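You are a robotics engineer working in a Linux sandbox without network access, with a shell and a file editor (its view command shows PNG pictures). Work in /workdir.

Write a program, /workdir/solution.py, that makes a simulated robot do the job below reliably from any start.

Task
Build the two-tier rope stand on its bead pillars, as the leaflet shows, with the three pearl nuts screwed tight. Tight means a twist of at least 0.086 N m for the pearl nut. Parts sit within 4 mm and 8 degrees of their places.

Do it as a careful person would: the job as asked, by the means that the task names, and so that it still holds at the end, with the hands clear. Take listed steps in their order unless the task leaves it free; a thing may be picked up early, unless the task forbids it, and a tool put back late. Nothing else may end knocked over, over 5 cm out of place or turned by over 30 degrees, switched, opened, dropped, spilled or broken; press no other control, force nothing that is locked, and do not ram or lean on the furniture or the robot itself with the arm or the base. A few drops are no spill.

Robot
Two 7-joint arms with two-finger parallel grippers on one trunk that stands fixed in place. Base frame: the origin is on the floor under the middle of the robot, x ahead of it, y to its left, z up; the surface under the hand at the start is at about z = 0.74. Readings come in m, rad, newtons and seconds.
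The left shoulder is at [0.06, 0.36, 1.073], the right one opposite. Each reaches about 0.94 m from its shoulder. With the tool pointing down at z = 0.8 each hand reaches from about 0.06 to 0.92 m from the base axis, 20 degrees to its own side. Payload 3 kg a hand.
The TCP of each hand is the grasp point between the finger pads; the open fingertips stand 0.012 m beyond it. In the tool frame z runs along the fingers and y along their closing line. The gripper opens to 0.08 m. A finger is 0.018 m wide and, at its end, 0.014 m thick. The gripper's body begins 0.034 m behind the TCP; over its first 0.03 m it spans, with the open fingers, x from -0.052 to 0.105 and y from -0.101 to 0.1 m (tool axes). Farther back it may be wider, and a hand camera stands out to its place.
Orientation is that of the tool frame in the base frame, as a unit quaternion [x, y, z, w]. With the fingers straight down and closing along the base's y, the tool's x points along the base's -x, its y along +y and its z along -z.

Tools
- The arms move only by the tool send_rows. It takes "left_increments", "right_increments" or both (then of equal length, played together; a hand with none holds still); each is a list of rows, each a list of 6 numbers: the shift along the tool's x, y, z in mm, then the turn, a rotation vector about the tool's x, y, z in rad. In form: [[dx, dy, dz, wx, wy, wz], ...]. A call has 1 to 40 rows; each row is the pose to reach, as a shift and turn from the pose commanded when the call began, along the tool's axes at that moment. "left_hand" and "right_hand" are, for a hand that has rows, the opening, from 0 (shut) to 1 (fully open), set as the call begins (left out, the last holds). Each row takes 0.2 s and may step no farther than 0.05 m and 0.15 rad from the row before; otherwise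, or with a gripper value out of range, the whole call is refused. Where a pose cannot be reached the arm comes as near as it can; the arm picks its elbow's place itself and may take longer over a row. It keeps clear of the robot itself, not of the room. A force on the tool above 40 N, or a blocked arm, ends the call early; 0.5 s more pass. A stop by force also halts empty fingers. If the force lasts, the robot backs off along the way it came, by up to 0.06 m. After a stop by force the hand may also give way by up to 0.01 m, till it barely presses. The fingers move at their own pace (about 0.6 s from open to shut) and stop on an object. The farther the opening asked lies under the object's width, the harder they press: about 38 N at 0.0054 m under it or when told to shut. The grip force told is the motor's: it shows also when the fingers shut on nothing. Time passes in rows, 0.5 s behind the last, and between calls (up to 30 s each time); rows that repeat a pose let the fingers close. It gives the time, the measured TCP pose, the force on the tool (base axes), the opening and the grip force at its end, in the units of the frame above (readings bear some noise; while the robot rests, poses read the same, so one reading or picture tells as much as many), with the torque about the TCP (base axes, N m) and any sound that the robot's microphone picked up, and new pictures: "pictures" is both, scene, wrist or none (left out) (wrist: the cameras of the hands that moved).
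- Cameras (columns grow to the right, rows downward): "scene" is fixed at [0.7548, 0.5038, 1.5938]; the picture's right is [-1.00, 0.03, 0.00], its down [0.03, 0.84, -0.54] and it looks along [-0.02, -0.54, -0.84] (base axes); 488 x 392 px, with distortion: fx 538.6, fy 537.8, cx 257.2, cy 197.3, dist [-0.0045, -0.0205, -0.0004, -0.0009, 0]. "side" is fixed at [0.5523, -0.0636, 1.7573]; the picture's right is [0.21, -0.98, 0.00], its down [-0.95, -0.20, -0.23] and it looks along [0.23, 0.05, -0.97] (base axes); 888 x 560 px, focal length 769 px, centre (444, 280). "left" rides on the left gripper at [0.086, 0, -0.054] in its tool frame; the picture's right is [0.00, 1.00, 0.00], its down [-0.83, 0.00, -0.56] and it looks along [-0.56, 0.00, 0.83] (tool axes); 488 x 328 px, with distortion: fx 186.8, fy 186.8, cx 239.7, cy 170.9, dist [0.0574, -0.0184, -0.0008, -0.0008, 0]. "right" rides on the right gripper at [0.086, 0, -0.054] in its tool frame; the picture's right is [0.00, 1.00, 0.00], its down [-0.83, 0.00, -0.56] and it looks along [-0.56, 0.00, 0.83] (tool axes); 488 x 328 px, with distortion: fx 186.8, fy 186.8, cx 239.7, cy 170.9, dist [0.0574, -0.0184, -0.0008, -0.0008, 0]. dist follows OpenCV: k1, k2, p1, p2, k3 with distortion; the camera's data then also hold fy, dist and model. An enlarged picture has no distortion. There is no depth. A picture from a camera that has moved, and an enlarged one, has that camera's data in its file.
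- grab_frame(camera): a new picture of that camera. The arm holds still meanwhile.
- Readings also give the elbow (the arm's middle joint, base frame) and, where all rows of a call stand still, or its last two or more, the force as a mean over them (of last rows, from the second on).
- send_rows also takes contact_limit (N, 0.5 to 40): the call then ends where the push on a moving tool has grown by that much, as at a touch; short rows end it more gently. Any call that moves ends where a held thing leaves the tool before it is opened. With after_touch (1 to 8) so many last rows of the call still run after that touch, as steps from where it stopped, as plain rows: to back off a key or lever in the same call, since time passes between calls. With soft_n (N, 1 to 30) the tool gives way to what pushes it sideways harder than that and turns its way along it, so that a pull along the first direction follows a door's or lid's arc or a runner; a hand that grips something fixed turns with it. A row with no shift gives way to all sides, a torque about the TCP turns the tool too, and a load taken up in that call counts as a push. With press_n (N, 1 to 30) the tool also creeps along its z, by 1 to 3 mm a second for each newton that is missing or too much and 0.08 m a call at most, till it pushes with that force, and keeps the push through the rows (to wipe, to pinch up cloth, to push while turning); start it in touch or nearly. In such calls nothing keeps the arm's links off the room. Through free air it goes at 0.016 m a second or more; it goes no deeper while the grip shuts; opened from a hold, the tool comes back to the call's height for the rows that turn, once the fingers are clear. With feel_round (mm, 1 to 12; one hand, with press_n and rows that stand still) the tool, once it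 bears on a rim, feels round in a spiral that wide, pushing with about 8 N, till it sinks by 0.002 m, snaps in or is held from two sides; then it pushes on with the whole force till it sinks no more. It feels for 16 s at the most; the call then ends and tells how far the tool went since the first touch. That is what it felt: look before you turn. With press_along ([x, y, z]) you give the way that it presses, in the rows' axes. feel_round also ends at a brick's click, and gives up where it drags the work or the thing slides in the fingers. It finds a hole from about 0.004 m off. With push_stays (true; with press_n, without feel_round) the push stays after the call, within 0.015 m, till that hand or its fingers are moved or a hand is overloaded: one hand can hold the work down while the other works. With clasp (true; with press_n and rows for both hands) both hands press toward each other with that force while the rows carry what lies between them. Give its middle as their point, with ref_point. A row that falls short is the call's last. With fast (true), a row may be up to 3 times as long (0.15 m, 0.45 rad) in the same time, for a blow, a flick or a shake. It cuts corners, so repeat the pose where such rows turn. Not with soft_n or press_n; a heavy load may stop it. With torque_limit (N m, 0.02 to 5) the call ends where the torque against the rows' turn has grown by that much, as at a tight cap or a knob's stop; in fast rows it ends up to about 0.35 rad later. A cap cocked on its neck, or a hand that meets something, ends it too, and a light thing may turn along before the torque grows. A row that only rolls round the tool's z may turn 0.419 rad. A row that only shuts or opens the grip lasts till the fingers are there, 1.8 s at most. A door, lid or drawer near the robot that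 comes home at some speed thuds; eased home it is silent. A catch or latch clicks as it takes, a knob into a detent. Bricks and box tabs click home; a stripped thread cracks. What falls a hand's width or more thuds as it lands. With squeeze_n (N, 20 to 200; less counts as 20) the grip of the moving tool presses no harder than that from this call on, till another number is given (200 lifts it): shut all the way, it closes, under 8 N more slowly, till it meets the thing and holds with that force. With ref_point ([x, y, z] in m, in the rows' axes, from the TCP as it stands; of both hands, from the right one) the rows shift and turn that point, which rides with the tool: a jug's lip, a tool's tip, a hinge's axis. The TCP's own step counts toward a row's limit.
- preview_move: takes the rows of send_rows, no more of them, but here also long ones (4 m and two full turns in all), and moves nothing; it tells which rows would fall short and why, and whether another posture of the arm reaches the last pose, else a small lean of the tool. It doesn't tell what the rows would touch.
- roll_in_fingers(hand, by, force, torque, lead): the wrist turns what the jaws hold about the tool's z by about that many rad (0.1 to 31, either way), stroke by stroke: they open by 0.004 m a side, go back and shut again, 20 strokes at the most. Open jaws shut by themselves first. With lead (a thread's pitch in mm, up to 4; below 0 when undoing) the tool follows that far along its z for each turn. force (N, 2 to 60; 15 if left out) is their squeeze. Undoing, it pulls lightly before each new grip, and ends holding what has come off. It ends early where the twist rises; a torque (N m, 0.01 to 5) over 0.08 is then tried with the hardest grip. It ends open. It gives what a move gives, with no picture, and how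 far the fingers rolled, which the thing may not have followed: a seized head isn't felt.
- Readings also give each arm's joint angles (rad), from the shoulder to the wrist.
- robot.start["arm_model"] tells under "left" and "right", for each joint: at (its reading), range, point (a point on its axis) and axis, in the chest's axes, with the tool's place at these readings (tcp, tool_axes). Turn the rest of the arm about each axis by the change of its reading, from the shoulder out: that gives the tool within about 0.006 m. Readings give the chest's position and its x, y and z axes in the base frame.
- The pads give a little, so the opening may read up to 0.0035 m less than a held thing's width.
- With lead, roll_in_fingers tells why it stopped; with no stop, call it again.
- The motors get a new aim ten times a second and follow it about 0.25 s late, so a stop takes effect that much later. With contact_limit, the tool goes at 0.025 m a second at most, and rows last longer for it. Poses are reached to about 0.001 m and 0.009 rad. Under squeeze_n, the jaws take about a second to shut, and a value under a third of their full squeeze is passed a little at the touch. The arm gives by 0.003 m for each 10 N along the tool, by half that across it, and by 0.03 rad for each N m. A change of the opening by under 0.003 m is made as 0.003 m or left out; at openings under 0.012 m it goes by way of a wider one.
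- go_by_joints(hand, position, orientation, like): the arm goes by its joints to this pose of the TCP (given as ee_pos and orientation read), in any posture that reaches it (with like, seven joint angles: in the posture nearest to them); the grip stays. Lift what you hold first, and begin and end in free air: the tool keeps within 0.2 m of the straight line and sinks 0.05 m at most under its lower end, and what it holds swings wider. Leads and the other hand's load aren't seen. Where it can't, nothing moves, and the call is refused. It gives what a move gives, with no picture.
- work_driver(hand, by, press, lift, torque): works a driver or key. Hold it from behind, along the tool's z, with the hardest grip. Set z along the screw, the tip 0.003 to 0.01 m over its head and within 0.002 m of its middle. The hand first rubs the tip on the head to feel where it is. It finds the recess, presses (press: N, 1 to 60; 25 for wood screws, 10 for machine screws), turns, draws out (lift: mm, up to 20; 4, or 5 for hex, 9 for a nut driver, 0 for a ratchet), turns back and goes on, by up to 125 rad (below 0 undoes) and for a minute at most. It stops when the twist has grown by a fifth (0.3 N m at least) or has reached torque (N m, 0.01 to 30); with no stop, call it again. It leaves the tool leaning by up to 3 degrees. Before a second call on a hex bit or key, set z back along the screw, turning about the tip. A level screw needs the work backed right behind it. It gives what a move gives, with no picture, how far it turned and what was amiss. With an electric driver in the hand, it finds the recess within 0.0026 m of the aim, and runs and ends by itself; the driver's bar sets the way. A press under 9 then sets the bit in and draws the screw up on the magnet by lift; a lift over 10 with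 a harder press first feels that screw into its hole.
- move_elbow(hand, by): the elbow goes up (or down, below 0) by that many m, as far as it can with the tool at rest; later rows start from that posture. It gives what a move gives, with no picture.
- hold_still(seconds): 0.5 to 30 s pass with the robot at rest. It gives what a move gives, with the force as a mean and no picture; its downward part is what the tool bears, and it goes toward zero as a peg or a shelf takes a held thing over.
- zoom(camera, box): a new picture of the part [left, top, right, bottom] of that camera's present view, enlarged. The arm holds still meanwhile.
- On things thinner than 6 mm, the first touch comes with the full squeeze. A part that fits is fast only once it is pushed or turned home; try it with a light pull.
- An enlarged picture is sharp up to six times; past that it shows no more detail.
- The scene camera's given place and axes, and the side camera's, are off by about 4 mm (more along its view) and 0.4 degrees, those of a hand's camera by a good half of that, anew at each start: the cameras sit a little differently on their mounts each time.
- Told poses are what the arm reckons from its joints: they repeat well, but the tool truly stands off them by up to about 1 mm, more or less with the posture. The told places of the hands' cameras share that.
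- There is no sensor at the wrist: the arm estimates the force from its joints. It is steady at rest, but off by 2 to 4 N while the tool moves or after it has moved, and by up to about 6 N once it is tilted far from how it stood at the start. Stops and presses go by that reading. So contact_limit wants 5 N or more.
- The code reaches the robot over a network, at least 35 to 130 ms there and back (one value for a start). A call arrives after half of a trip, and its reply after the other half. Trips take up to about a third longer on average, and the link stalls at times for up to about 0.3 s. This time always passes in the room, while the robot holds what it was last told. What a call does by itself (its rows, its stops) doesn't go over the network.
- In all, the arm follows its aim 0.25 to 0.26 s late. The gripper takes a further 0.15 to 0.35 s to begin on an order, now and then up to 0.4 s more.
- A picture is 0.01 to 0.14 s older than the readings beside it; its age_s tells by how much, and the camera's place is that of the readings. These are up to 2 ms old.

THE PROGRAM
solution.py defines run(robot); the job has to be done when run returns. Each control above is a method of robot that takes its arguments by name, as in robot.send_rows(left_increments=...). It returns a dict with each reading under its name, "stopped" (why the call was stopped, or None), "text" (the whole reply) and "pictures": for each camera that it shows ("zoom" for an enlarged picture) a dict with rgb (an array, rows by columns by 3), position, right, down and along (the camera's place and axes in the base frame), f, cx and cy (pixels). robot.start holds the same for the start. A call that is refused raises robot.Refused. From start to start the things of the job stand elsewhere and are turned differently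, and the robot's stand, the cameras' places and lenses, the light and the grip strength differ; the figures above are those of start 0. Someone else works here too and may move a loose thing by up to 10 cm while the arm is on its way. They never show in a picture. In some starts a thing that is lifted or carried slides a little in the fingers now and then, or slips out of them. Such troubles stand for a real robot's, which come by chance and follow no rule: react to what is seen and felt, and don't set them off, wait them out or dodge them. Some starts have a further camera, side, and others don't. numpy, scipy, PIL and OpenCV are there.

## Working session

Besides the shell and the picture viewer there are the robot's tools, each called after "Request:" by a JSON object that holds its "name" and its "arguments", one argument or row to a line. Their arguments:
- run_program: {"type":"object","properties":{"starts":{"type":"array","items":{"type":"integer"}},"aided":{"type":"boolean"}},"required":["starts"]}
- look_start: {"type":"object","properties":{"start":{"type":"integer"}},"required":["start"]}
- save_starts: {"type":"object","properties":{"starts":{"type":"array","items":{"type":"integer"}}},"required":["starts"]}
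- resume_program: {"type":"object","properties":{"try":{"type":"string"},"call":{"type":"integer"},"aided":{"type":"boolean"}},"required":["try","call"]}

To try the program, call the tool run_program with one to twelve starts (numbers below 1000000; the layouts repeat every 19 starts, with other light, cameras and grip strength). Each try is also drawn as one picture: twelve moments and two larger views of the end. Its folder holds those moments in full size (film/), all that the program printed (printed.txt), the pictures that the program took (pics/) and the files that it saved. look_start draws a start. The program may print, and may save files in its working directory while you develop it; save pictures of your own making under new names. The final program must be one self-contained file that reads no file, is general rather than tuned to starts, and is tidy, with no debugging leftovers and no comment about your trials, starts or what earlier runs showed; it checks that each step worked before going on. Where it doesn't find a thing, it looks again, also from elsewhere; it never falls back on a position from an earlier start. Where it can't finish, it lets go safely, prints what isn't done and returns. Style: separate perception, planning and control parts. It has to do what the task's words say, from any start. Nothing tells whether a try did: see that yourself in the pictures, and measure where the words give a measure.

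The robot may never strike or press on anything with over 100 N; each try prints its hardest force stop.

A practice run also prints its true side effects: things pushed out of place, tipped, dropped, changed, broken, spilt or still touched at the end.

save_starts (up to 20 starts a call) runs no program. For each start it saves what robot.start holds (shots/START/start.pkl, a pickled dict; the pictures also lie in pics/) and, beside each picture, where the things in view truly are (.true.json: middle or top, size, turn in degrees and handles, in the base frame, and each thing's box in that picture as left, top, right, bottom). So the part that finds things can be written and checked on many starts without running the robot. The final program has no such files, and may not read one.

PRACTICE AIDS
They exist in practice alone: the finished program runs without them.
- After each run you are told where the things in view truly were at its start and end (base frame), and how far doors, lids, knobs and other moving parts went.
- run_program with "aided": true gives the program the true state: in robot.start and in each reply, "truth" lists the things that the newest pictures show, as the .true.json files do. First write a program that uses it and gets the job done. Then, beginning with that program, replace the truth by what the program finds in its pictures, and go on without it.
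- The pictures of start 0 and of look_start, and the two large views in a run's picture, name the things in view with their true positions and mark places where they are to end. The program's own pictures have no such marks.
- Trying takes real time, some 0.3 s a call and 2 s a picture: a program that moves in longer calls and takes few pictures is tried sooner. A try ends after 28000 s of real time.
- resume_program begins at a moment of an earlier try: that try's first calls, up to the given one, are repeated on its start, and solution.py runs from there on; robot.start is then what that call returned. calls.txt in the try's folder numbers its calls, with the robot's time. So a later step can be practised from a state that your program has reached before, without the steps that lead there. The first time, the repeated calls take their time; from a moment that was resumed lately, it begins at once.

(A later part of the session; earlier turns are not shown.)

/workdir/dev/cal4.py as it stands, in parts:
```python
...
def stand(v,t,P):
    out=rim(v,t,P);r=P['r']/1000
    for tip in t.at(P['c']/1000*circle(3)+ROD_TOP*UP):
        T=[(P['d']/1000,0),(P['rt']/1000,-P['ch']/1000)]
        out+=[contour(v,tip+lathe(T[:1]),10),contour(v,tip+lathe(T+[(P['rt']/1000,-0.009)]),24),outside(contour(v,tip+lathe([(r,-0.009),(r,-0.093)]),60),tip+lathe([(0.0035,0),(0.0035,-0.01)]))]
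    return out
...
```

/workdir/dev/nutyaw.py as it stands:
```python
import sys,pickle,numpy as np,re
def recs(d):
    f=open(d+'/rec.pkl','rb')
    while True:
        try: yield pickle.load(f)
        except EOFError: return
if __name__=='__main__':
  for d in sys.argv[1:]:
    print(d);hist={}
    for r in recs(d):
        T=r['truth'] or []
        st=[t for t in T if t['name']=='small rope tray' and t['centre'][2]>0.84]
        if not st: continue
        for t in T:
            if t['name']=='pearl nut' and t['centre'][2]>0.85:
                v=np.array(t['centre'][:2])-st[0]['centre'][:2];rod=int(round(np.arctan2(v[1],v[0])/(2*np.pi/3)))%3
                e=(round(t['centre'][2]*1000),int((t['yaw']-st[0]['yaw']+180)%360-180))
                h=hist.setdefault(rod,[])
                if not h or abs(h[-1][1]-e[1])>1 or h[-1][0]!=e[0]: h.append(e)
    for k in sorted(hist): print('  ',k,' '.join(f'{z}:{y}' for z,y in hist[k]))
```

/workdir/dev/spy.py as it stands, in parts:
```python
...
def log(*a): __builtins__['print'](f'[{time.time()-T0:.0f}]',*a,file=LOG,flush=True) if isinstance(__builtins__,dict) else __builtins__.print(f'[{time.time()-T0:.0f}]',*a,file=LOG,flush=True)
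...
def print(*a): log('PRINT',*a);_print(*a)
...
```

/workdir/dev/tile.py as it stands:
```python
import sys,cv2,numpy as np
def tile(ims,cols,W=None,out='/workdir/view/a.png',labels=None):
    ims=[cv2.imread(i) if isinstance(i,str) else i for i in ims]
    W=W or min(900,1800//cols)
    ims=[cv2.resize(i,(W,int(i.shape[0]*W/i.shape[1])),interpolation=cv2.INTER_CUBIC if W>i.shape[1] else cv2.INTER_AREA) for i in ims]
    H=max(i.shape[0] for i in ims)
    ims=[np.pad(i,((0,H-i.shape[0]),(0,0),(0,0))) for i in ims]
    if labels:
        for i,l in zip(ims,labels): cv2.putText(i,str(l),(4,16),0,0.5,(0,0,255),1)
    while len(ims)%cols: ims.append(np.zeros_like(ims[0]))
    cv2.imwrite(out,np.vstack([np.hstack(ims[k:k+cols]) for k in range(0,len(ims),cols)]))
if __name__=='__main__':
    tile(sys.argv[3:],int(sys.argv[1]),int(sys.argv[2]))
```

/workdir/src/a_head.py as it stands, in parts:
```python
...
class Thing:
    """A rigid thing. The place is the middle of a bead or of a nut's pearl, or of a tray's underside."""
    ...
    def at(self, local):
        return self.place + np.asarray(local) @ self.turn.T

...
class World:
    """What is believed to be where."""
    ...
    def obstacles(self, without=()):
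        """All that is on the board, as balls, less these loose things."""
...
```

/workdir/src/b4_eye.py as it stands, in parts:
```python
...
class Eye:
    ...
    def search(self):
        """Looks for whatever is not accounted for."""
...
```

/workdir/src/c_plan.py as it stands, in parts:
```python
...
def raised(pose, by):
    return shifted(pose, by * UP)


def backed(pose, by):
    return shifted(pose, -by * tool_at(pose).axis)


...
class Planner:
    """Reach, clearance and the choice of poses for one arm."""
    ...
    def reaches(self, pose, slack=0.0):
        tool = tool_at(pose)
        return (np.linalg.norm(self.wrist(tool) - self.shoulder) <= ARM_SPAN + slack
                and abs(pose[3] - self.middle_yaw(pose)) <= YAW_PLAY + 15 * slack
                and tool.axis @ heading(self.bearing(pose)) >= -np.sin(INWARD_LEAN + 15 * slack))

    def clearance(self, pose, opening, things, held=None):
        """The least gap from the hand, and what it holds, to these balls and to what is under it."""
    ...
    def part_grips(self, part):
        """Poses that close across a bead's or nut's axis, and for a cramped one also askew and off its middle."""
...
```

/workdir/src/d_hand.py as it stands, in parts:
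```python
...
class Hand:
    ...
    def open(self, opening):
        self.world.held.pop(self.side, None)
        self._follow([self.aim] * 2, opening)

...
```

```bash
cd /workdir/runs && for d in 025_*; do echo "== $d"; grep "DROP\|> [0-9]* nudge\|> [0-9]* set_down\|no room\|CRASH" $d/log.txt | cut -d' ' -f2- | cut -c1-110 | sed -e 's/> [0-9]* set_down.*/SD/' -e 's/PRINT Setback: there is//' | paste -sd';' | sed 's/;DROP/\nDROP/g'; done
```

```text
== 025_start123
DROP 1 blue [0, 0, 1] [([68.0, 157.0, 13.0], 0)]
DROP 3 pearl [1, 1, 1] [([47.0, 44.0, 24.0], 90)];SD;SD
DROP 5 pearl [2, 1, 2] [([-32.0, 127.0, 14.0], 109)];SD
DROP 6 blue [2, 2, 2] [([51.0, 119.0, 13.0], 0)]
DROP 7 blue [2, 2, 3] [([28.0, 83.0, 51.0], 0)]
DROP 8 blue [2, 3, 3] [([92.0, 58.0, 13.0], 0)]
DROP 10 nut [3, 3, 3] [([-16.0, -149.0, 18.0], 0)]
DROP 11 nut [3, 3, 3] [([-15.0, -150.0, 17.0], 0)]
== 025_start124
DROP 1 blue [0, 0, 1] [([69.0, 127.0, 12.0], 0)]
DROP 4 pearl [1, 1, 2] [([99.0, 135.0, 12.0], 0)]
DROP 5 pearl [1, 2, 2] [([77.0, 75.0, 12.0], 0)]
DROP 8 blue [2, 3, 3] [([127.0, 90.0, 12.0], 0)]
DROP 10 nut [3, 3, 3] [([10.0, -45.0, 105.0], 87)]
DROP 11 nut [3, 3, 3] [([18.0, -109.0, 11.0], 88)];SD; no room to take the nut this way.;SD;SD
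== 025_start125
DROP 3 pearl [1, 1, 1] [([11.0, 132.0, 14.0], 0)]
DROP 11 nut [3, 3, 3] [([37.0, -22.0, 111.0], 0)]
DROP 12 nut [3, 3, 3] [([23.0, -29.0, 111.0], 0)]
== 025_start126
DROP 1 blue [0, 0, 1] [([59.0, 89.0, 13.0], 0)]
DROP 11 nut [3, 3, 3] [([30.0, -43.0, 111.0], 0)]
DROP 12 nut [3, 3, 3] [([9.0, -43.0, 111.0], 0)]
== 025_start127
DROP 6 blue [2, 2, 2] [([272.0, 61.0, 6.0], 109)]
DROP 7 blue [2, 2, 3] [([28.0, 65.0, 23.0], 0), ([273.0, 61.0, 6.0], 109)];> 353 nudge blue [0.7236 0.0372 0.7725] tilt 0;> 353 nudge blue [0.7236 0.0372 0.7725] tilt 0;> 415 nudge blue [0.7236 0.0372 0.7725] tilt 0;> 415 nudge blue [0.7236 0.0372 0.7725] tilt 0;> 477 nudge blue [0.7236 0.0372 0.7725] tilt 0;> 477 nudge blue [0.7236 0.0372 0.7725] tilt 0;> 539 nudge blue [0.7236 0.0372 0.7725] tilt 0;> 539 nudge blue [0.7236 0.0372 0.7725] tilt 0;> 602 nudge blue [0.7236 0.0372 0.7725] tilt 0;> 602 nudge blue [0.7236 0.0372 0.7725] tilt 0;> 664 nudge blue [0.7236 0.0372 0.7725] tilt 0;> 664 nudge blue [0.7236 0.0372 0.7725] tilt 0;> 725 nudge blue [0.7236 0.0372 0.7725] tilt 0;> 725 nudge blue [ 0.7304 -0.045   0.7814] tilt 89;> 725 nudge blue [0.7236 0.0372 0.7725] tilt 0;> 725 nudge blue [ 0.7304 -0.045   0.7814] tilt 89;> 725 nudge blue [0.7236 0.0372 0.7725] tilt 0;> 725 nudge blue [ 0.7304 -0.045   0.7814] tilt 89;> 725 nudge blue [0.7236 0.0372 0.7725] tilt 0;> 725 nudge blue [ 0.7304 -0.045   0.7814] tilt 89;> 725 nudge blue [0.7236 0.0372 0.7725] tilt 0;> 725 nudge blue [ 0.7304 -0.045   0.7814] tilt 89;> 725 nudge blue [0.7236 0.0372 0.7725] tilt 0;> 725 nudge blue [ 0.7304 -0.045   0.7814] tilt 89;> 725 nudge blue [0.7236 0.0372 0.7725] tilt 0;> 725 nudge blue [ 0.7304 -0.045   0.7814] tilt 89;> 725 nudge blue [0.7236 0.0372 0.7725] tilt 0;> 725 nudge blue [ 0.7304 -0.045   0.7814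] tilt 89;> 725 nudge blue [0.7236 0.0372 0.7725] tilt 0;> 725 nudge blue [ 0.7304 -0.045   0.7814] tilt 89;> 725 nudge blue [0.7236 0.0372 0.7725] tilt 0;> 725 nudge blue [ 0.7304 -0.045   0.7814] tilt 89;> 725 nudge blue [0.7236 0.0372 0.7725] tilt 0;> 725 nudge blue [ 0.7304 -0.045   0.7814] tilt 89;> 725 nudge blue [0.7236 0.0372 0.7725] tilt 0;> 725 nudge blue [ 0.7304 -0.045   0.7814] tilt 89;> 725 nudge blue [0.7236 0.0372 0.7725] tilt 0;> 725 nudge blue [ 0.7304 -0.045   0.7814] tilt 89;> 725 nudge blue [0.7236 0.0372 0.7725] tilt 0;> 725 nudge blue [ 0.7304 -0.045   0.7814] tilt 89
== 025_start128
DROP 0 blue [0, 0, 0] [([27.0, 168.0, 13.0], 0)]
DROP 2 blue [1, 0, 1] [([28.0, 169.0, 12.0], 0)]
DROP 4 pearl [1, 1, 2] [([90.0, 137.0, 12.0], 0)]
DROP 5 pearl [1, 2, 2] [([108.0, 150.0, 12.0], 0)]
DROP 12 nut [3, 3, 3] [([-23.0, -171.0, 17.0], 0)]
== 025_start129
DROP 1 blue [0, 0, 1] [([69.0, 124.0, 13.0], 0)]
DROP 7 blue [2, 2, 3] [([100.0, 146.0, 13.0], 0)]
DROP 12 nut [3, 3, 3] [([-13.0, -116.0, 18.0], 0)]
== 025_start130
DROP 0 blue [0, 0, 0] [([20.0, 172.0, 14.0], 0)]
DROP 6 blue [2, 2, 2] [([27.0, 49.0, 23.0], 0)]; no room to take the blue bead this way.;> 225 nudge blue [0.7146 0.0084 0.7724] tilt 0;> 245 nudge blue [0.7146 0.0084 0.7724] tilt 0;> 255 nudge blue [0.7211 0.     0.7722] tilt 0
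DROP 7 blue [2, 2, 3] [([132.0, 113.0, 13.0], 0)];> 277 nudge blue [0.7211 0.     0.7722] tilt 0;> 297 nudge blue [0.7211 0.     0.7722] tilt 0;> 297 nudge blue [0.7211 0.     0.7722] tilt 0;> 299 nudge blue [0.7211 0.     0.7722] tilt 0;> 299 nudge blue [0.7211 0.     0.7722] tilt 0;> 299 nudge blue [0.7211 0.     0.7722] tilt 0;> 299 nudge blue [0.7211 0.     0.7722] tilt 0;> 299 nudge blue [0.7211 0.     0.7722] tilt 0;> 299 nudge blue [0.7211 0.     0.7722] tilt 0;> 299 nudge blue [0.7211 0.     0.7722] tilt 0;> 299 nudge blue [0.7211 0.     0.7722] tilt 0;> 299 nudge blue [0.7211 0.     0.7722] tilt 0;> 299 nudge blue [0.7211 0.     0.7722] tilt 0;> 299 nudge blue [0.7211 0.     0.7722] tilt 0;> 299 nudge blue [0.7211 0.     0.7722] tilt 0;> 299 nudge blue [0.7211 0.     0.7722] tilt 0;> 299 nudge blue [0.7211 0.     0.7722] tilt 0;> 299 nudge blue [0.7211 0.     0.7722] tilt 0;> 299 nudge blue [0.7211 0.     0.7722] tilt 0;> 299 nudge blue [0.7211 0.     0.7722] tilt 0;> 299 nudge blue [0.7211 0.     0.7722] tilt 0;> 299 nudge blue [0.7211 0.     0.7722] tilt 0;> 299 nudge blue [0.7211 0.     0.7722] tilt 0;> 299 nudge blue [0.7211 0.     0.7722] tilt 0;> 299 nudge blue [0.7211 0.     0.7722] tilt 0;> 299 nudge blue [0.7211 0.     0.7722] tilt 0;> 299 nudge blue [0.7211 0.     0.7722] tilt 0;> 299 nudge blue [0.7211 0.     0.7722] tilt 0;> 299 nudge blue [0.7211 0.     0.7722] tilt 0
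== 025_start131
DROP 1 blue [0, 0, 1] [([52.0, 195.0, 15.0], 62)]
DROP 2 blue [1, 0, 1] [([78.0, 174.0, 15.0], 71)]
DROP 5 pearl [1, 2, 2] [([86.0, 98.0, 13.0], 0)];SD;SD
== 025_start132
DROP 0 blue [0, 0, 0] [([-128.0, 501.0, 4.0], 0)]
DROP 2 blue [0, 1, 1] [([51.0, 191.0, 15.0], 90)]
DROP 3 pearl [1, 1, 1] [([1.0, 56.0, 23.0], 0)];> 266 nudge pearl [0.6938 0.0292 0.7731] tilt 0
DROP 4 pearl [1, 1, 2] [([-7.0, 1.0, 26.0], 55)];> 346 nudge pearl [ 0.6846 -0.0253  0.7723] tilt 82;> 368 nudge pearl [ 0.6846 -0.0253  0.7723] tilt 82;> 368 nudge pearl [ 0.6846 -0.0253  0.7723] tilt 82;> 370 nudge pearl [ 0.6846 -0.0253  0.7723] tilt 82;> 370 nudge pearl [ 0.6846 -0.0253  0.7723] tilt 82;> 370 nudge pearl [ 0.6846 -0.0253  0.7723] tilt 82;> 370 nudge pearl [ 0.6846 -0.0253  0.7723] tilt 82;> 370 nudge pearl [ 0.6846 -0.0253  0.7723] tilt 82;> 370 nudge pearl [ 0.6846 -0.0253  0.7723] tilt 82;> 370 nudge pearl [ 0.6846 -0.0253  0.7723] tilt 82;> 370 nudge pearl [ 0.6846 -0.0253  0.7723] tilt 82;> 370 nudge pearl [ 0.6846 -0.0253  0.7723] tilt 82;> 370 nudge pearl [ 0.6846 -0.0253  0.7723] tilt 82;> 370 nudge pearl [ 0.6846 -0.0253  0.7723] tilt 82;> 370 nudge pearl [ 0.6846 -0.0253  0.7723] tilt 82;> 370 nudge pearl [ 0.6846 -0.0253  0.7723] tilt 82;> 370 nudge pearl [ 0.6846 -0.0253  0.7723] tilt 82;> 370 nudge pearl [ 0.6846 -0.0253  0.7723] tilt 82;> 370 nudge pearl [ 0.6846 -0.0253  0.7723] tilt 82;> 370 nudge pearl [ 0.6846 -0.0253  0.7723] tilt 82;> 370 nudge pearl [ 0.6846 -0.0253  0.7723] tilt 82;> 370 nudge pearl [ 0.6846 -0.0253  0.7723] tilt 82;> 370 nudge pearl [ 0.6846 -0.0253  0.7723] tilt 82;> 370 nudge pearl [ 0.6846 -0.0253  0.7723] tilt 82;> 370 nudge pearl [ 0.6846 -0.0253  0.7723] tilt 82;> 370 nudge pearl [ 0.6846 -0.0253  0.7723] tilt 82;> 370 nudge pearl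 [ 0.6846 -0.0253  0.7723] tilt 82;> 370 nudge pearl [ 0.6846 -0.0253  0.7723] tilt 82;> 370 nudge pearl [ 0.6846 -0.0253  0.7723] tilt 82
```

```bash
cd /workdir/runs && grep -n "PRINT\|> \|recognise\|DROP" 025_start131/log.txt | cut -c1-150 | sed -n '22,72p' | grep -v "get_clear\|survey"; grep -n " l \[" 025_start131/log.txt | tail -42 | awk 'NR%3==0' | cut -c1-150
```

```text
74:[124] DROP 1 blue [0, 0, 1] [([52.0, 195.0, 15.0], 62)]
76:[126] PRINT Setback: the blue bead slipped out of the fingers.
83:[133]     ~ 88 recognise [0.7445 0.1677 0.7635] blue [0.7442 0.1668 0.7645] tilt 72 ERR [0.2 0.8 0.5] tilt 72/62
84:[134]     ~ 89 recognise [0.7932 0.1029 0.7635] pearl [0.7912 0.1033 0.7617] tilt 0 ERR [-0.8  0.3 -0.3] tilt 0/0
85:[134] > 89 put_on 0
86:[134] > 89 pick_up left blue [0.7141 0.1061 0.7626] tilt 0 [  0.7141   0.1061   0.7676 -60.      -0.       0.    ]
103:[166] > 109 put_on 1
104:[167] > 109 pick_up left blue [0.7847 0.1755 0.7612] tilt 0 [  0.7847   0.1755   0.7687 -15.      -0.       0.    ]
107:[173]     ~ 114 recognise [0.8516 0.2438 0.7636] pearl [0.855  0.2451 0.7617] tilt 0 ERR [-1.   0.1 -0.3] tilt 0/0
114:[192] DROP 2 blue [1, 0, 1] [([78.0, 174.0, 15.0], 71)]
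116:[194] PRINT Setback: the blue bead slipped out of the fingers.
122:[199]     ~ 130 recognise [0.7682 0.1457 0.7635] blue [0.7685 0.1454 0.7639] tilt 71 ERR [-0.5  0.4 -0.1] tilt 71/71
123:[201]     ~ 131 recognise [ 0.7655 -0.0279  0.7741] None None
124:[203]     ~ 132 recognise [ 0.6871 -0.0122  0.7741] None None
125:[205]     ~ 133 recognise [ 0.7621 -0.0625  0.7741] None None
126:[205] > 133 put_on 1
127:[205] > 133 pick_up left blue [0.8545 0.175  0.7612] tilt 0 [  0.8534   0.1752   0.7662 -10.      12.      -0.    ]
144:[236] > 153 put_on 2
145:[237] > 153 pick_up left pearl [0.7144 0.1762 0.7629] tilt 0 [  0.7144   0.1762   0.7704 -15.      -0.       0.    ]
148:[244]     ~ 158 recognise [ 0.7274 -0.0154  0.7743] blue [ 0.7345 -0.0276  0.7715] tilt 0 ERR [-0.5  1.4 -0.5] tilt 0/0
163:[278] > 174 put_on 1
164:[279] > 174 pick_up left pearl [0.7912 0.1033 0.7617] tilt 0 [  0.7912   0.1033   0.7692 -22.      -0.       0.    ]
181:[317] > 194 put_on 0
182:[318] > 194 pick_up left pearl [0.855  0.2451 0.7617] tilt 0 [  0.854    0.2453   0.7667 -10.      12.      -0.    ]
191:[348] DROP 5 pearl [1, 2, 2] [([86.0, 98.0, 13.0], 0)]
193:[349] PRINT Setback: the pearl bead slipped out of the fingers.
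199:[354]     ~ 214 recognise [0.7801 0.072  0.7635] pearl [0.7784 0.0699 0.7618] tilt 0 ERR [ 0.4  0.9 -0.2] tilt 0/0
200:[354] > 214 put_on 0
201:[354] > 214 pick_up left pearl [0.7784 0.0699 0.7618] tilt 0 [ 0.7784  0.0699  0.7668 10.     -0.      0.    ]
218:[395] > 234 put_on 2
219:[395] > 234 pick_up left blue [0.8542 0.105  0.7611] tilt 0 [   0.8525    0.105     0.7662 -180.      -18.        0.    ]
237:[437] > 255 put_on 0
238:[512] > 255 pick_up left blue [0.7442 0.1668 0.7645] tilt 72 [  0.7383   0.1679   0.7709 -10.      12.       0.    ]
242:[546]     ~ 261 recognise [ 0.7894 -0.0767  0.7635] None None
247:[557] > 265 set_down left
258:[581]     ~ 276 recognise [0.7503 0.2475 0.7635] pearl [0.7502 0.2463 0.762 ] tilt 0 ERR [ 81.2 237.3 -36. ] tilt 0/0
266:[598]     ~ 288 recognise [0.7635 0.0361 0.7635] None None
267:[600]     ~ 289 recognise [ 0.754  -0.2446  0.7701] None None
278:[628]     ~ 304 recognise [0.6817 0.0223 0.774 ] None None
282:[637]     ~ 310 recognise [0.5479 0.0894 0.7635] None None
283:[639]     ~ 311 recognise [ 0.6326 -0.0098  0.774 ] None None
294:[664]     ~ 328 recognise [ 0.7502 -0.1071  0.7635] None None
298:[677]     ~ 336 recognise [ 0.6657 -0.0823  0.774 ] None None
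585:[1278]    738 918.6 l [0.7199, -0.0001, 0.9508] w 0.0798 0.0 f [0.3, 0.6, -0.5] tz 0.06 q [0.9, 0.9, -0.6, 1.2, 0.4, 1.2, -1.3] {'left_hand': 1.0}
600:[1307]    761 946.6 l [0.6797, 0.3597, 0.9497] w 0.0798 0.0 f [0.7, 0.5, -1.9] tz 0.04 q [0.8, 0.5, -0.9, 1.9, 0.5, 1.0, -0.3] {'left_hand': 1.0} 
616:[1334]    783 971.6 l [0.7377, 0.1709, 0.9505] w 0.0798 0.0 f [0.0, 0.6, -2.2] tz 0.07 q [0.5, 0.6, -0.3, 1.5, 0.2, 1.0, -2.6] {'left_hand': 1.0} 
623:[1347]    792 982.8 l [0.5201, 0.3302, 0.9793] w 0.0798 0.1 f [0.6, -0.9, -1.0] tz 0.1 q [0.8, -0.2, -0.8, 2.5, -0.2, 0.8, 0.2] {} 
637:[1378]    814 1013.9 l [0.52, 0.3302, 0.9794] w 0.0798 0.0 f [0.1, -1.2, 0.4] tz 0.16 q [1.0, -0.2, -1.0, 2.5, -0.2, 0.8, 0.2] {} 
652:[1405]    835 1036.9 l [0.5197, 0.3309, 0.9795] w 0.0798 0.0 f [-0.8, -1.0, 0.4] tz 0.19 q [1.1, -0.3, -1.0, 2.5, -0.3, 0.8, 0.3] {} 
667:[1439]    856 1068.7 l [0.7195, -0.0008, 0.9495] w 0.0798 0.1 f [-1.3, 0.6, -0.4] tz 0.17 q [0.9, 0.9, -0.7, 1.2, 0.5, 1.2, -1.3] {'left_hand': 1.
680:[1466]    877 1092.8 l [0.6799, 0.3596, 0.9497] w 0.0798 0.1 f [0.5, -1.2, -0.6] tz 0.08 q [0.9, 0.6, -1.1, 1.9, 0.7, 1.0, -0.4] {'left_hand': 1.0
696:[1495]    899 1117.0 l [0.7382, 0.1705, 0.9503] w 0.0798 0.0 f [0.1, -0.6, -2.2] tz -0.04 q [0.7, 0.7, -0.5, 1.5, 0.3, 1.1, -2.7] {'left_hand': 1.
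702:[1507]    907 1127.6 l [0.52, 0.3304, 0.9799] w 0.0798 0.2 f [-1.8, -1.1, -0.7] tz 0.1 q [1.0, -0.2, -1.0, 2.5, -0.3, 0.8, 0.3] {} 
716:[1536]    929 1157.0 l [0.5196, 0.3296, 0.9798] w 0.0798 0.1 f [-0.7, -0.6, -1.9] tz -0.02 q [1.2, -0.3, -1.2, 2.5, -0.4, 0.8, 0.4] {} 
731:[1563]    950 1180.0 l [0.5194, 0.3306, 0.9795] w 0.0798 0.1 f [2.0, -0.7, -2.0] tz 0.08 q [1.3, -0.4, -1.3, 2.5, -0.5, 0.9, 0.4] {} 
746:[1597]    971 1211.8 l [0.7244, 0.034, 0.95] w 0.0798 0.1 f [-0.1, -0.3, -1.7] tz 0.2 q [2.9, -1.4, -1.6, 1.2, -1.4, 1.6, -0.9] {'left_hand': 1.0}
759:[1611]    982 1223.9 l [0.5971, 0.2313, 0.9683] w 0.0798 0.1 f [-0.9, 1.5, 0.3] tz 0.04 q [2.1, -1.3, -1.5, 2.1, -1.3, 1.5, 1.0] {} the left forea
```

```bash
cd /workdir && sed -n '238,260p' runs/025_start131/log.txt | cut -c1-160 | sed 's/q \[[^]]*\]//'; python3 - <<'E'
import sys;sys.path.insert(0,'dev')
from nutyaw import recs
from tile import tile
import cv2
R=[r for r in recs('runs/025_start131') if 258<=r['n']<=284]
print([r['n'] for r in R])
tile([cv2.imdecode(r['png'],1)[...,::-1].copy() for r in R[:9]],3,560,labels=[r['n'] for r in R[:9]])
E
```

```text
[512] > 255 pick_up left blue [0.7442 0.1668 0.7645] tilt 72 [  0.7383   0.1679   0.7709 -10.      12.       0.    ]
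[540]    256 311.5 l [0.7242, 0.1517, 0.8892] w 0.0357 0.0 f [0.0, -0.8, 0.3] tz 0.14  {'left_hand': 0.45} 
[541]    257 313.3 l [0.7284, 0.1699, 0.8198] w 0.0357 0.0 f [0.1, 1.2, -1.9] tz 0.23  {'left_hand': 0.45} 
[543]     ~ 260 fit_part blue [0.7421 0.1666 0.7645] tilt 70 share 0.75 ERR [0.1 0.6 0.5] tilt 70/71
[546]     ~ 261 recognise [ 0.7894 -0.0767  0.7635] None None
[547]    262 316.4 l [0.73, 0.1665, 0.8058] w 0.0357 0.1 f [-1.6, -0.6, -0.9] tz 0.14  {} 
[549]    263 318.3 l [0.7365, 0.1673, 0.771] w 0.0357 0.0 f [-2.5, -1.0, -1.0] tz 0.26  {'contact_limit': 6.0} 
[553]    264 319.7 l [0.7365, 0.1673, 0.7712] w 0.0288 26.9 f [-2.3, -0.6, -0.1] tz 0.22  {'squeeze_n': 25.0, 'left_hand'
[557]    265 320.6 l [0.7364, 0.1671, 0.7963] w 0.0288 27.1 f [-1.2, -0.9, -1.2] tz 0.01  {} 
[557] > 265 set_down left
[565]    266 325.1 l [0.7502, 0.2497, 0.801] w 0.0288 26.7 f [-0.3, -3.4, -0.4] tz 0.14  {} 
[568]    267 326.8 l [0.7501, 0.2498, 0.7711] w 0.0288 27.3 f [-2.3, -3.1, 1.7] tz 0.58  {'contact_limit': 6.0} 
[572]    268 328.2 l [0.75, 0.2496, 0.7701] w 0.0437 0.0 f [-2.5, -4.2, 1.2] tz 0.65  {'left_hand': 0.55} 
[574]    269 329.1 l [0.749, 0.2741, 0.7884] w 0.0437 0.1 f [-1.7, -1.6, -1.2] tz 0.22  {} 
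[574] > 269 get_clear
[575]    270 330.5 l [0.7488, 0.2741, 0.7883] w 0.0559 0.0 f [-1.9, -0.8, -1.3] tz 0.27  {'left_hand': 0.696} 
[577]    271 333.5 l [0.7486, 0.2744, 0.9349] w 0.0559 0.0 f [-1.5, -3.0, 0.8] tz -0.03  {} 
[577] > 271 survey
[579]     ~ 274 fit_part blue [ 0.7314 -0.0278  0.8233] tilt 0 share 0.0 ERR [-3.6  1.2 51.3] tilt 0/0
[580]     ~ 275 fit_part blue [0.671  0.0091 0.8228] tilt 0 share 0.0 ERR [ 2.   1.1 50.8] tilt 0/0
[581]     ~ 276 recognise [0.7503 0.2475 0.7635] pearl [0.7502 0.2463 0.762 ] tilt 0 ERR [ 81.2 237.3 -36. ] tilt 0/0
[585]    277 339.4 l [0.7197, 0.1709, 0.9499] w 0.0798 0.0 f [-0.5, 1.6, -0.4] tz 0.19  {'left_hand': 1.0} 
[587]     ~ 280 fit_part blue [ 0.7372 -0.0284  0.827 ] tilt 0 share 0.0 ERR [ 2.2  0.6 55. ] tilt 0/0
[259, 260, 261, 273, 274, 275, 276, 279, 280, 281]
```

View /workdir/view/a.png

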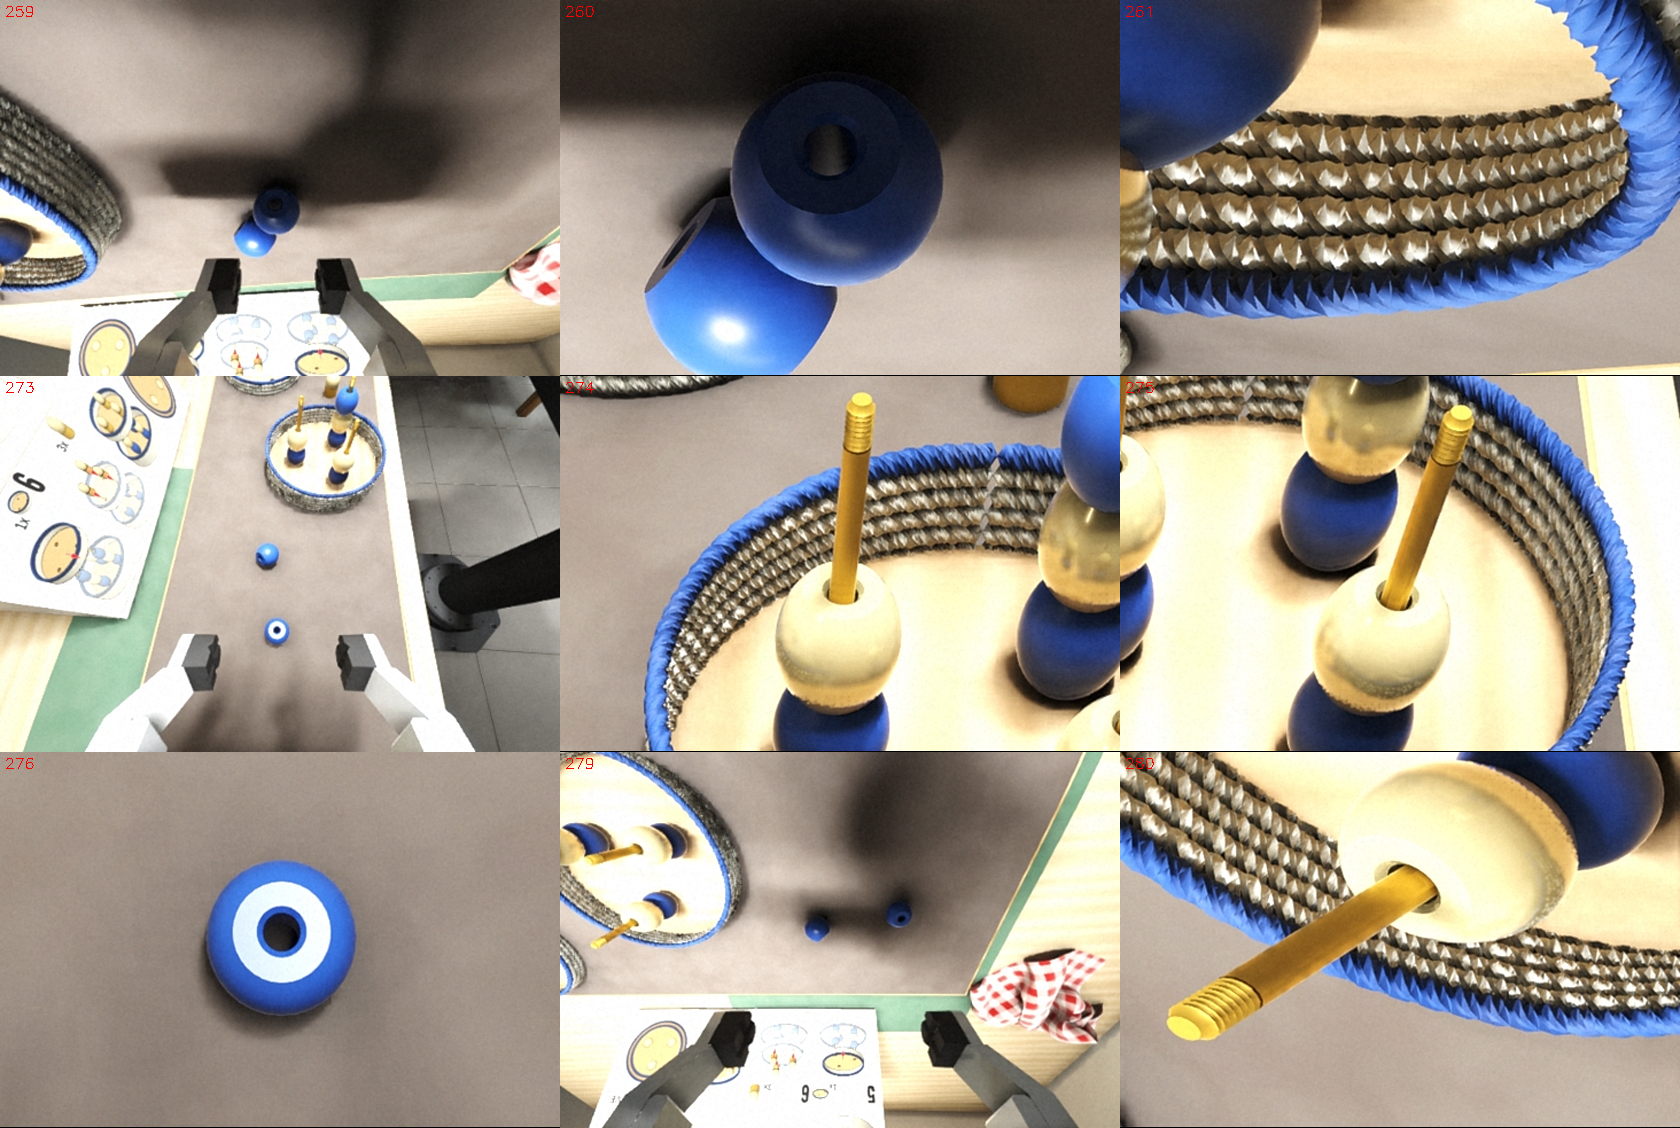

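```bash
cd /workdir && grep -n "DROP 6" -A16 runs/025_start130/log.txt | cut -c1-170 | sed 's/q \[[^]]*\]//' | grep -v "None None"; cat > dev/g1.py <<'E'
import sys,time
for f in ['src/a_head.py','src/b1_view.py','src/b2_shapes.py','src/b3_find.py','src/b4_eye.py','src/c_plan.py']: exec(compile(open(f).read(),f,'exec'))
SH={'left':np.array([0.06,0.36,1.073]),'right':np.array([0.06,-0.36,1.073])}
def test(rel,lv,st=(0.688,-0.04)):
    W=World(0.749,Thing('large',np.array([*st,0.749])),False);W.beads_on=lv
    b=Thing('blue',W.stand.at(np.array(rel)/1000));W.loose=[b];things=W.obstacles([b])
    for s in SH:
        p=Planner(s,SH[s],W);R=[]
        for f,pose in p.part_grips(b):
            if not p.reaches(pose): continue
            c=p.clearance(pose,0.036,things)
            if c>-0.004:
                way=[backed(pose,x) for x in np.linspace(0,0.05,8)]+[raised(pose,0.02)]
                R.append((min(p.clearance(q,0.036,things) for q in way),c,all(map(p.reaches,way)),np.degrees(pose[3:]).round(),f))
        R.sort(key=lambda r:-r[0]);print(rel,lv,s,len(R))
        for r in R[:3]: print('   ',np.round(1000*np.array(r[:2]),1),r[2:])
if __name__=='__main__':
    test((26.6,48.4,23.4),[2,2,2]);test((33,40,23.2),[2,2,3]);test((28,65,23),[2,2,3]);test((-7,1,26),[1,1,2])
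E
python3 dev/g1.py
```

```text
188:[339] DROP 6 blue [2, 2, 2] [([27.0, 49.0, 23.0], 0)]
189-[341]    206 239.6 l [0.6658, -0.0776, 0.8898] w 0.0 5.4 f [-0.1, 1.8, 2.6] tz 0.23  {'left_hand': 0.0} 
190-[341] PRINT Setback: the blue bead slipped out of the fingers.
191-[341] > 206 get_clear
192-[342]    207 241.1 l [0.6658, -0.0776, 0.8898] w 0.0241 0.1 f [-0.1, 1.8, 2.7] tz 0.23  {'left_hand': 0.3} 
193-[344]    208 242.7 l [0.6656, -0.0773, 0.9348] w 0.0241 0.0 f [-0.6, 1.3, 1.6] tz -0.06  {} 
194-[344] > 208 survey
195-[346]     ~ 211 fit_part blue [ 0.7328 -0.0412  0.8247] tilt 0 share 0.0 ERR [-0.2 -0.2 52.7] tilt 0/0
196-[346]     ~ 212 fit_part blue [ 0.665  -0.0017  0.8229] tilt 0 share 0.0 ERR [-1.   0.3 50.9] tilt 0/0
197-[347]     ~ 213 fit_part blue [ 0.6677 -0.0777  0.8256] tilt 0 share 0.0 ERR [ 2.7  0.3 53.6] tilt 0/0
198-[348]     ~ 214 recognise [0.7154 0.0076 0.7748] blue [0.7149 0.0086 0.7726] tilt 0 ERR [-0.1 -0.4  0.6] tilt 0/0
200-[350] > 215 put_on 2
201-[352] > 215 pick_up left blue [0.7149 0.0086 0.7726] tilt 0 [   0.7157    0.0099    0.7799 -120.       12.        0.    ]
202-[358]    216 253.3 l [0.7215, 0.0188, 0.8291] w 0.036 0.1 f [2.4, 1.7, 1.8] tz 0.01  {'left_hand': 0.45} 
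203-[360]     ~ 219 fit_part blue [0.7146 0.0084 0.7724] tilt 0 share 0.75 ERR [-0.4 -0.6  0.4] tilt 0/0
(26.6, 48.4, 23.4) [2, 2, 2] left 667
    [7.1 7.1] (True, array([-120.,   12.,    0.]), np.float64(0.0))
    [5.8 5.8] (True, array([ 60., -18.,   0.]), np.float64(0.0))
    [3.9 3.9] (True, array([-120.,   -0.,    0.]), np.float64(0.44999999999999996))
(26.6, 48.4, 23.4) [2, 2, 2] right 252
    [1. 1.] (True, array([ 75., -10.,  -0.]), np.float64(1.942890293094024e-16))
    [1. 1.] (False, array([ 68., -10.,   0.]), np.float64(0.44999999999999996))
    [0.1 0.1] (True, array([ 60., -18., -20.]), np.float64(1.1022303884076554))
(33, 40, 23.2) [2, 2, 3] left 346
    [3.1 3.2] (True, array([-112.,   12.,    0.]), np.float64(2.7755575615628914e-17))
    [3.1 3.1] (True, array([-128.,   12.,    0.]), np.float64(0.44999999999999996))
    [2.8 2.8] (True, array([-120.,   12.,    0.]), np.float64(0.44999999999999996))
(33, 40, 23.2) [2, 2, 3] right 66
    [1.4 1.7] (True, array([ 68., -10.,   0.]), np.float64(0.0))
    [0.3 0.3] (False, array([ 68., -10.,   0.]), np.float64(0.44999999999999996))
    [-0.7 -0.7] (True, array([ 52., -10., -20.]), np.float64(0.6753768385460316))
(28, 65, 23) [2, 2, 3] left 857
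    [0.4 0.4] (True, array([-112.,   -0.,    0.]), np.float64(0.44999999999999996))
    [-1. -1.] (True, array([-112.,  -10.,    0.]), np.float64(0.0))
    [-1.1 -1.1] (True, array([-105.,   -0.,    0.]), np.float64(0.44999999999999996))
(28, 65, 23) [2, 2, 3] right 354
    [-2.1 -2.1] (False, array([ 75., -10.,  -0.]), np.float64(0.4500000000000002))
    [-2.3 -2.3] (True, array([ 75., -10., -20.]), np.float64(1.1253768385460312))
    [-2.6 -2.6] (True, array([ 75., -18., -20.]), np.float64(1.1022303884076559))
(-7, 1, 26) [1, 1, 2] left 455
    [-2.6 -2.6] (True, array([-53.,  -0.,   0.]), np.float64(0.44999999999999996))
    [-2.9 -2.9] (True, array([53., -0.,  0.]), np.float64(0.44999999999999996))
    [-2.9 -2.9] (True, array([ 53.,  -0., -20.]), np.float64(1.1357956149109025))
(-7, 1, 26) [1, 1, 2] right 512
    [-2.6 -2.6] (True, array([-53.,  -0.,   0.]), np.float64(0.44999999999999996))
    [-2.9 -2.9] (True, array([45., -0., 20.]), np.float64(1.1357956149109025))
    [-2.9 -2.9] (True, array([53., -0.,  0.]), np.float64(0.44999999999999996))
```

```bash
cd /workdir && sed -n '199p;204,225p' runs/025_start130/log.txt | cut -c1-170 | sed 's/q \[[^]]*\]//'; grep -h recognise runs/025_*/log.txt | grep -v "None None" | awk '{match($0,/ERR \[[^]]*\]/); s=substr($0,RSTART+5,RLENGTH-6); split(s,a," "); if (a[1]^2+a[2]^2+a[3]^2>64) print}' | cut -c1-150
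```

```text
[350]     ~ 215 recognise [ 0.5848 -0.0731  0.7644] None None
[362]     ~ 220 recognise [ 0.6744 -0.0613  0.7748] None None
[364]     ~ 221 recognise [ 0.8705 -0.2512  0.7693] None None
[366]     ~ 222 recognise [0.6799 0.0119 0.7748] nut [0.6813 0.0131 0.7857] tilt 82 ERR [ -6.2 221.6  17.9] tilt 82/0
[368]     ~ 223 recognise [ 0.7376 -0.0256  0.7748] nut [ 0.7362 -0.0264  0.7799] tilt 128 ERR [ 53.1 189.4  16. ] tilt 128/0
[368] PRINT Setback: there is no room to take the blue bead this way.
[368] > 223 get_clear
[370]    224 260.4 l [0.7214, 0.0186, 0.8292] w 0.0479 0.1 f [2.3, 1.5, 2.0] tz 0.02  {'left_hand': 0.6} 
[372]    225 262.8 l [0.7209, 0.019, 0.9347] w 0.0479 0.1 f [1.4, 1.4, 2.7] tz 0.03  {} 
[372] > 225 survey
[372] > 225 put_on 2
[385] > 225 nudge blue [0.7146 0.0084 0.7724] tilt 0
[391] > 225 pick_up left blue [0.8677 0.1657 0.7625] tilt 0 [   0.8661    0.1654    0.7675 -170.      -18.        0.    ]
[406]    226 282.6 l [0.8508, 0.1621, 0.8153] w 0.0439 0.1 f [-1.0, 1.8, 0.4] tz -0.05  {'left_hand': 0.55} 
[408]     ~ 229 fit_part blue [0.8676 0.1662 0.7628] tilt 0 share 0.9 ERR [-0.4  0.2  0.8] tilt 0/0
[410]    230 285.6 l [0.856, 0.1638, 0.8019] w 0.0439 0.0 f [-0.4, 0.7, 2.3] tz -0.09  {} 
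[411]    231 287.9 l [0.8659, 0.1655, 0.7675] w 0.0439 0.1 f [0.4, 0.0, 1.1] tz 0.07  {'contact_limit': 6.0} 
[415]    232 289.7 l [0.8659, 0.1655, 0.7676] w 0.0292 24.7 f [0.4, 0.0, 1.3] tz 0.07  {'squeeze_n': 25.0, 'left_hand': 0.0} 
[418]    233 290.7 l [0.866, 0.165, 0.7923] w 0.0292 25.7 f [1.0, 2.0, 2.3] tz -0.07  {} 
[423]    234 294.6 l [0.6638, -0.0776, 0.8892] w 0.0292 25.6 f [0.3, 2.1, -0.1] tz 0.0  {} 
[426]     ~ 237 fit_part blue [ 0.6652 -0.0776  0.884 ] tilt 0 share 0.72 ERR [ 0.2 -0.6 -0. ] tilt 0/0
[426]     ~ 237 fit_part blue [ 0.6652 -0.0776  0.8839] tilt 0 share 0.73 ERR [ 0.2 -0.6 -0.1] tilt 0/0
[427]     ~ 238 fit_stand large [ 0.6881 -0.0403  0.7493] tilt 0 share 0.71 ERR [ 0.1 -0.3  0.3] tilt 0/0 dyaw -0.5
[359]     ~ 219 recognise [ 0.8332 -0.0717  0.7653] nut [ 0.8249 -0.0679  0.7723] tilt 0 ERR [142.9 138.1   0.3] tilt 0/0
[1275]     ~ 624 recognise [0.6866 0.0222 0.7748] nut [0.684  0.0229 0.7693] tilt 91 ERR [ -3.3 218.4   2.4] tilt 91/0
[1470]     ~ 725 recognise [ 0.7326 -0.0437  0.7748] blue [ 0.7304 -0.045   0.7814] tilt 89 ERR [ -9.6 -16.    9.4] tilt 89/0
[366]     ~ 222 recognise [0.6799 0.0119 0.7748] nut [0.6813 0.0131 0.7857] tilt 82 ERR [ -6.2 221.6  17.9] tilt 82/0
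[368]     ~ 223 recognise [ 0.7376 -0.0256  0.7748] nut [ 0.7362 -0.0264  0.7799] tilt 128 ERR [ 53.1 189.4  16. ] tilt 128/0
[581]     ~ 276 recognise [0.7503 0.2475 0.7635] pearl [0.7502 0.2463 0.762 ] tilt 0 ERR [ 81.2 237.3 -36. ] tilt 0/0
[744]     ~ 360 recognise [0.7864 0.1423 0.7635] pearl [0.7854 0.1415 0.7618] tilt 0 ERR [116.4 132.5 -36.2] tilt 0/0
```

```bash
cd /workdir && python3 - <<'E'
import glob,re,numpy as np
for d in sorted(glob.glob('runs/02[45]_*')):
    o=[]
    for s in 'lr':
        Q=np.array([eval(m[1]) for l in open(d+'/log.txt') if f' {s} [' in l and (m:=re.search(r' q (\[[^]]*\])',l))])
        o.append(f"{s} q1 {Q[:,0].min():.1f}..{Q[:,0].max():.1f} q3 {Q[:,2].min():.1f}..{Q[:,2].max():.1f} end {Q[-1,:3]}")
    print(d[5:],' | '.join(o))
E
```

```text
024_start108 l q1 0.1..0.6 q3 -0.3..0.3 end [ 0.3 -0.1 -0.3] | r q1 -0.1..0.9 q3 -0.5..0.8 end [ 0.2 -0.1 -0.2]
024_start110 l q1 0.1..0.6 q3 -0.2..0.4 end [ 0.3 -0.1 -0.2] | r q1 -0.1..0.9 q3 -0.5..0.8 end [ 0.2 -0.1 -0.1]
024_start113 l q1 0.0..0.6 q3 -0.1..0.3 end [ 0.2 -0.1 -0.1] | r q1 0.0..0.9 q3 -0.5..0.8 end [ 0.2 -0.1 -0.2]
024_start114 l q1 0.0..0.6 q3 0.0..0.3 end [ 0.  -0.1  0.1] | r q1 0.0..0.9 q3 -0.5..0.8 end [ 0.1 -0.1 -0.1]
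024_start115 l q1 0.1..0.6 q3 -0.2..0.4 end [ 0.3 -0.1 -0.2] | r q1 -0.1..0.9 q3 -0.5..0.8 end [ 0.2 -0.1 -0.2]
024_start116 l q1 -0.1..0.6 q3 -0.3..0.6 end [ 0.3 -0.1 -0.3] | r q1 -0.1..0.9 q3 -0.5..0.8 end [ 0.3 -0.1 -0.2]
024_start117 l q1 0.0..0.6 q3 -0.2..0.4 end [ 0.3 -0.1 -0.2] | r q1 -0.3..0.7 q3 -0.3..0.8 end [ 0.  -0.1  0. ]
024_start118 l q1 0.0..0.6 q3 -0.3..0.3 end [ 0.3 -0.1 -0.3] | r q1 -0.1..0.9 q3 -0.5..0.8 end [ 0.2 -0.1 -0.2]
024_start119 l q1 -0.1..0.5 q3 0.0..0.5 end [-0.  -0.1  0.1] | r q1 -0.1..0.9 q3 -0.6..0.8 end [ 0.4 -0.1 -0.3]
024_start120 l q1 -0.0..0.5 q3 0.0..0.4 end [-0.  -0.1  0.1] | r q1 -0.1..0.9 q3 -0.5..0.8 end [ 0.2 -0.1 -0.1]
024_start121 l q1 0.0..0.6 q3 -0.2..0.4 end [ 0.3 -0.1 -0.2] | r q1 -0.1..0.8 q3 -0.4..0.8 end [ 0.1 -0.1 -0.1]
024_start122 l q1 0.1..0.6 q3 -0.3..0.3 end [ 0.3 -0.1 -0.3] | r q1 0.0..0.9 q3 -0.5..0.8 end [ 0.2 -0.1 -0.1]
025_start123 l q1 -0.4..0.6 q3 -0.2..0.7 end [ 0.  -0.1  0. ] | r q1 -0.1..0.5 q3 -0.1..0.5 end [-0.1 -0.1  0.1]
025_start124 l q1 -0.0..0.7 q3 -0.3..0.4 end [-0.  -0.1  0.1] | r q1 -0.1..0.7 q3 -0.5..0.4 end [ 0.3 -0.1 -0.3]
025_start125 l q1 0.1..0.6 q3 -0.3..0.3 end [ 0.3 -0.1 -0.3] | r q1 -0.1..0.5 q3 0.1..0.4 end [-0.  -0.1  0.1]
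025_start126 l q1 -0.0..0.7 q3 -0.1..0.4 end [-0.  -0.1  0.1] | r q1 -0.1..0.5 q3 -0.1..0.4 end [ 0.1 -0.1 -0. ]
025_start127 l q1 0.0..1.3 q3 -1.1..0.3 end [ 1.2 -0.3 -1.1] | r q1 -0.7..0.2 q3 0.1..0.9 end [-0.6 -0.2  0.6]
025_start128 l q1 -0.1..0.6 q3 0.0..0.5 end [-0.1 -0.1  0.1] | r q1 -0.0..0.5 q3 0.0..0.4 end [-0.  -0.1  0.1]
025_start129 l q1 0.0..0.6 q3 -0.1..0.4 end [ 0.2 -0.1 -0.1] | r q1 -0.2..0.5 q3 0.0..0.6 end [ 0.  -0.1  0. ]
025_start130 l q1 -0.0..0.6 q3 -0.1..0.5 end [-0.  -0.1  0.1] | r q1 -0.1..0.2 q3 0.1..0.4 end [-0.1 -0.1  0.1]
025_start131 l q1 -0.2..2.9 q3 -2.2..0.4 end [ 2.1 -1.3 -1.5] | r q1 -0.9..0.2 q3 0.1..1.0 end [-0.9 -0.2  0.9]
025_start132 l q1 -0.0..0.7 q3 -0.4..0.3 end [ 0.5 -0.1 -0.4] | r q1 -0.5..0.4 q3 0.1..0.8 end [-0.5 -0.2  0.6]
```

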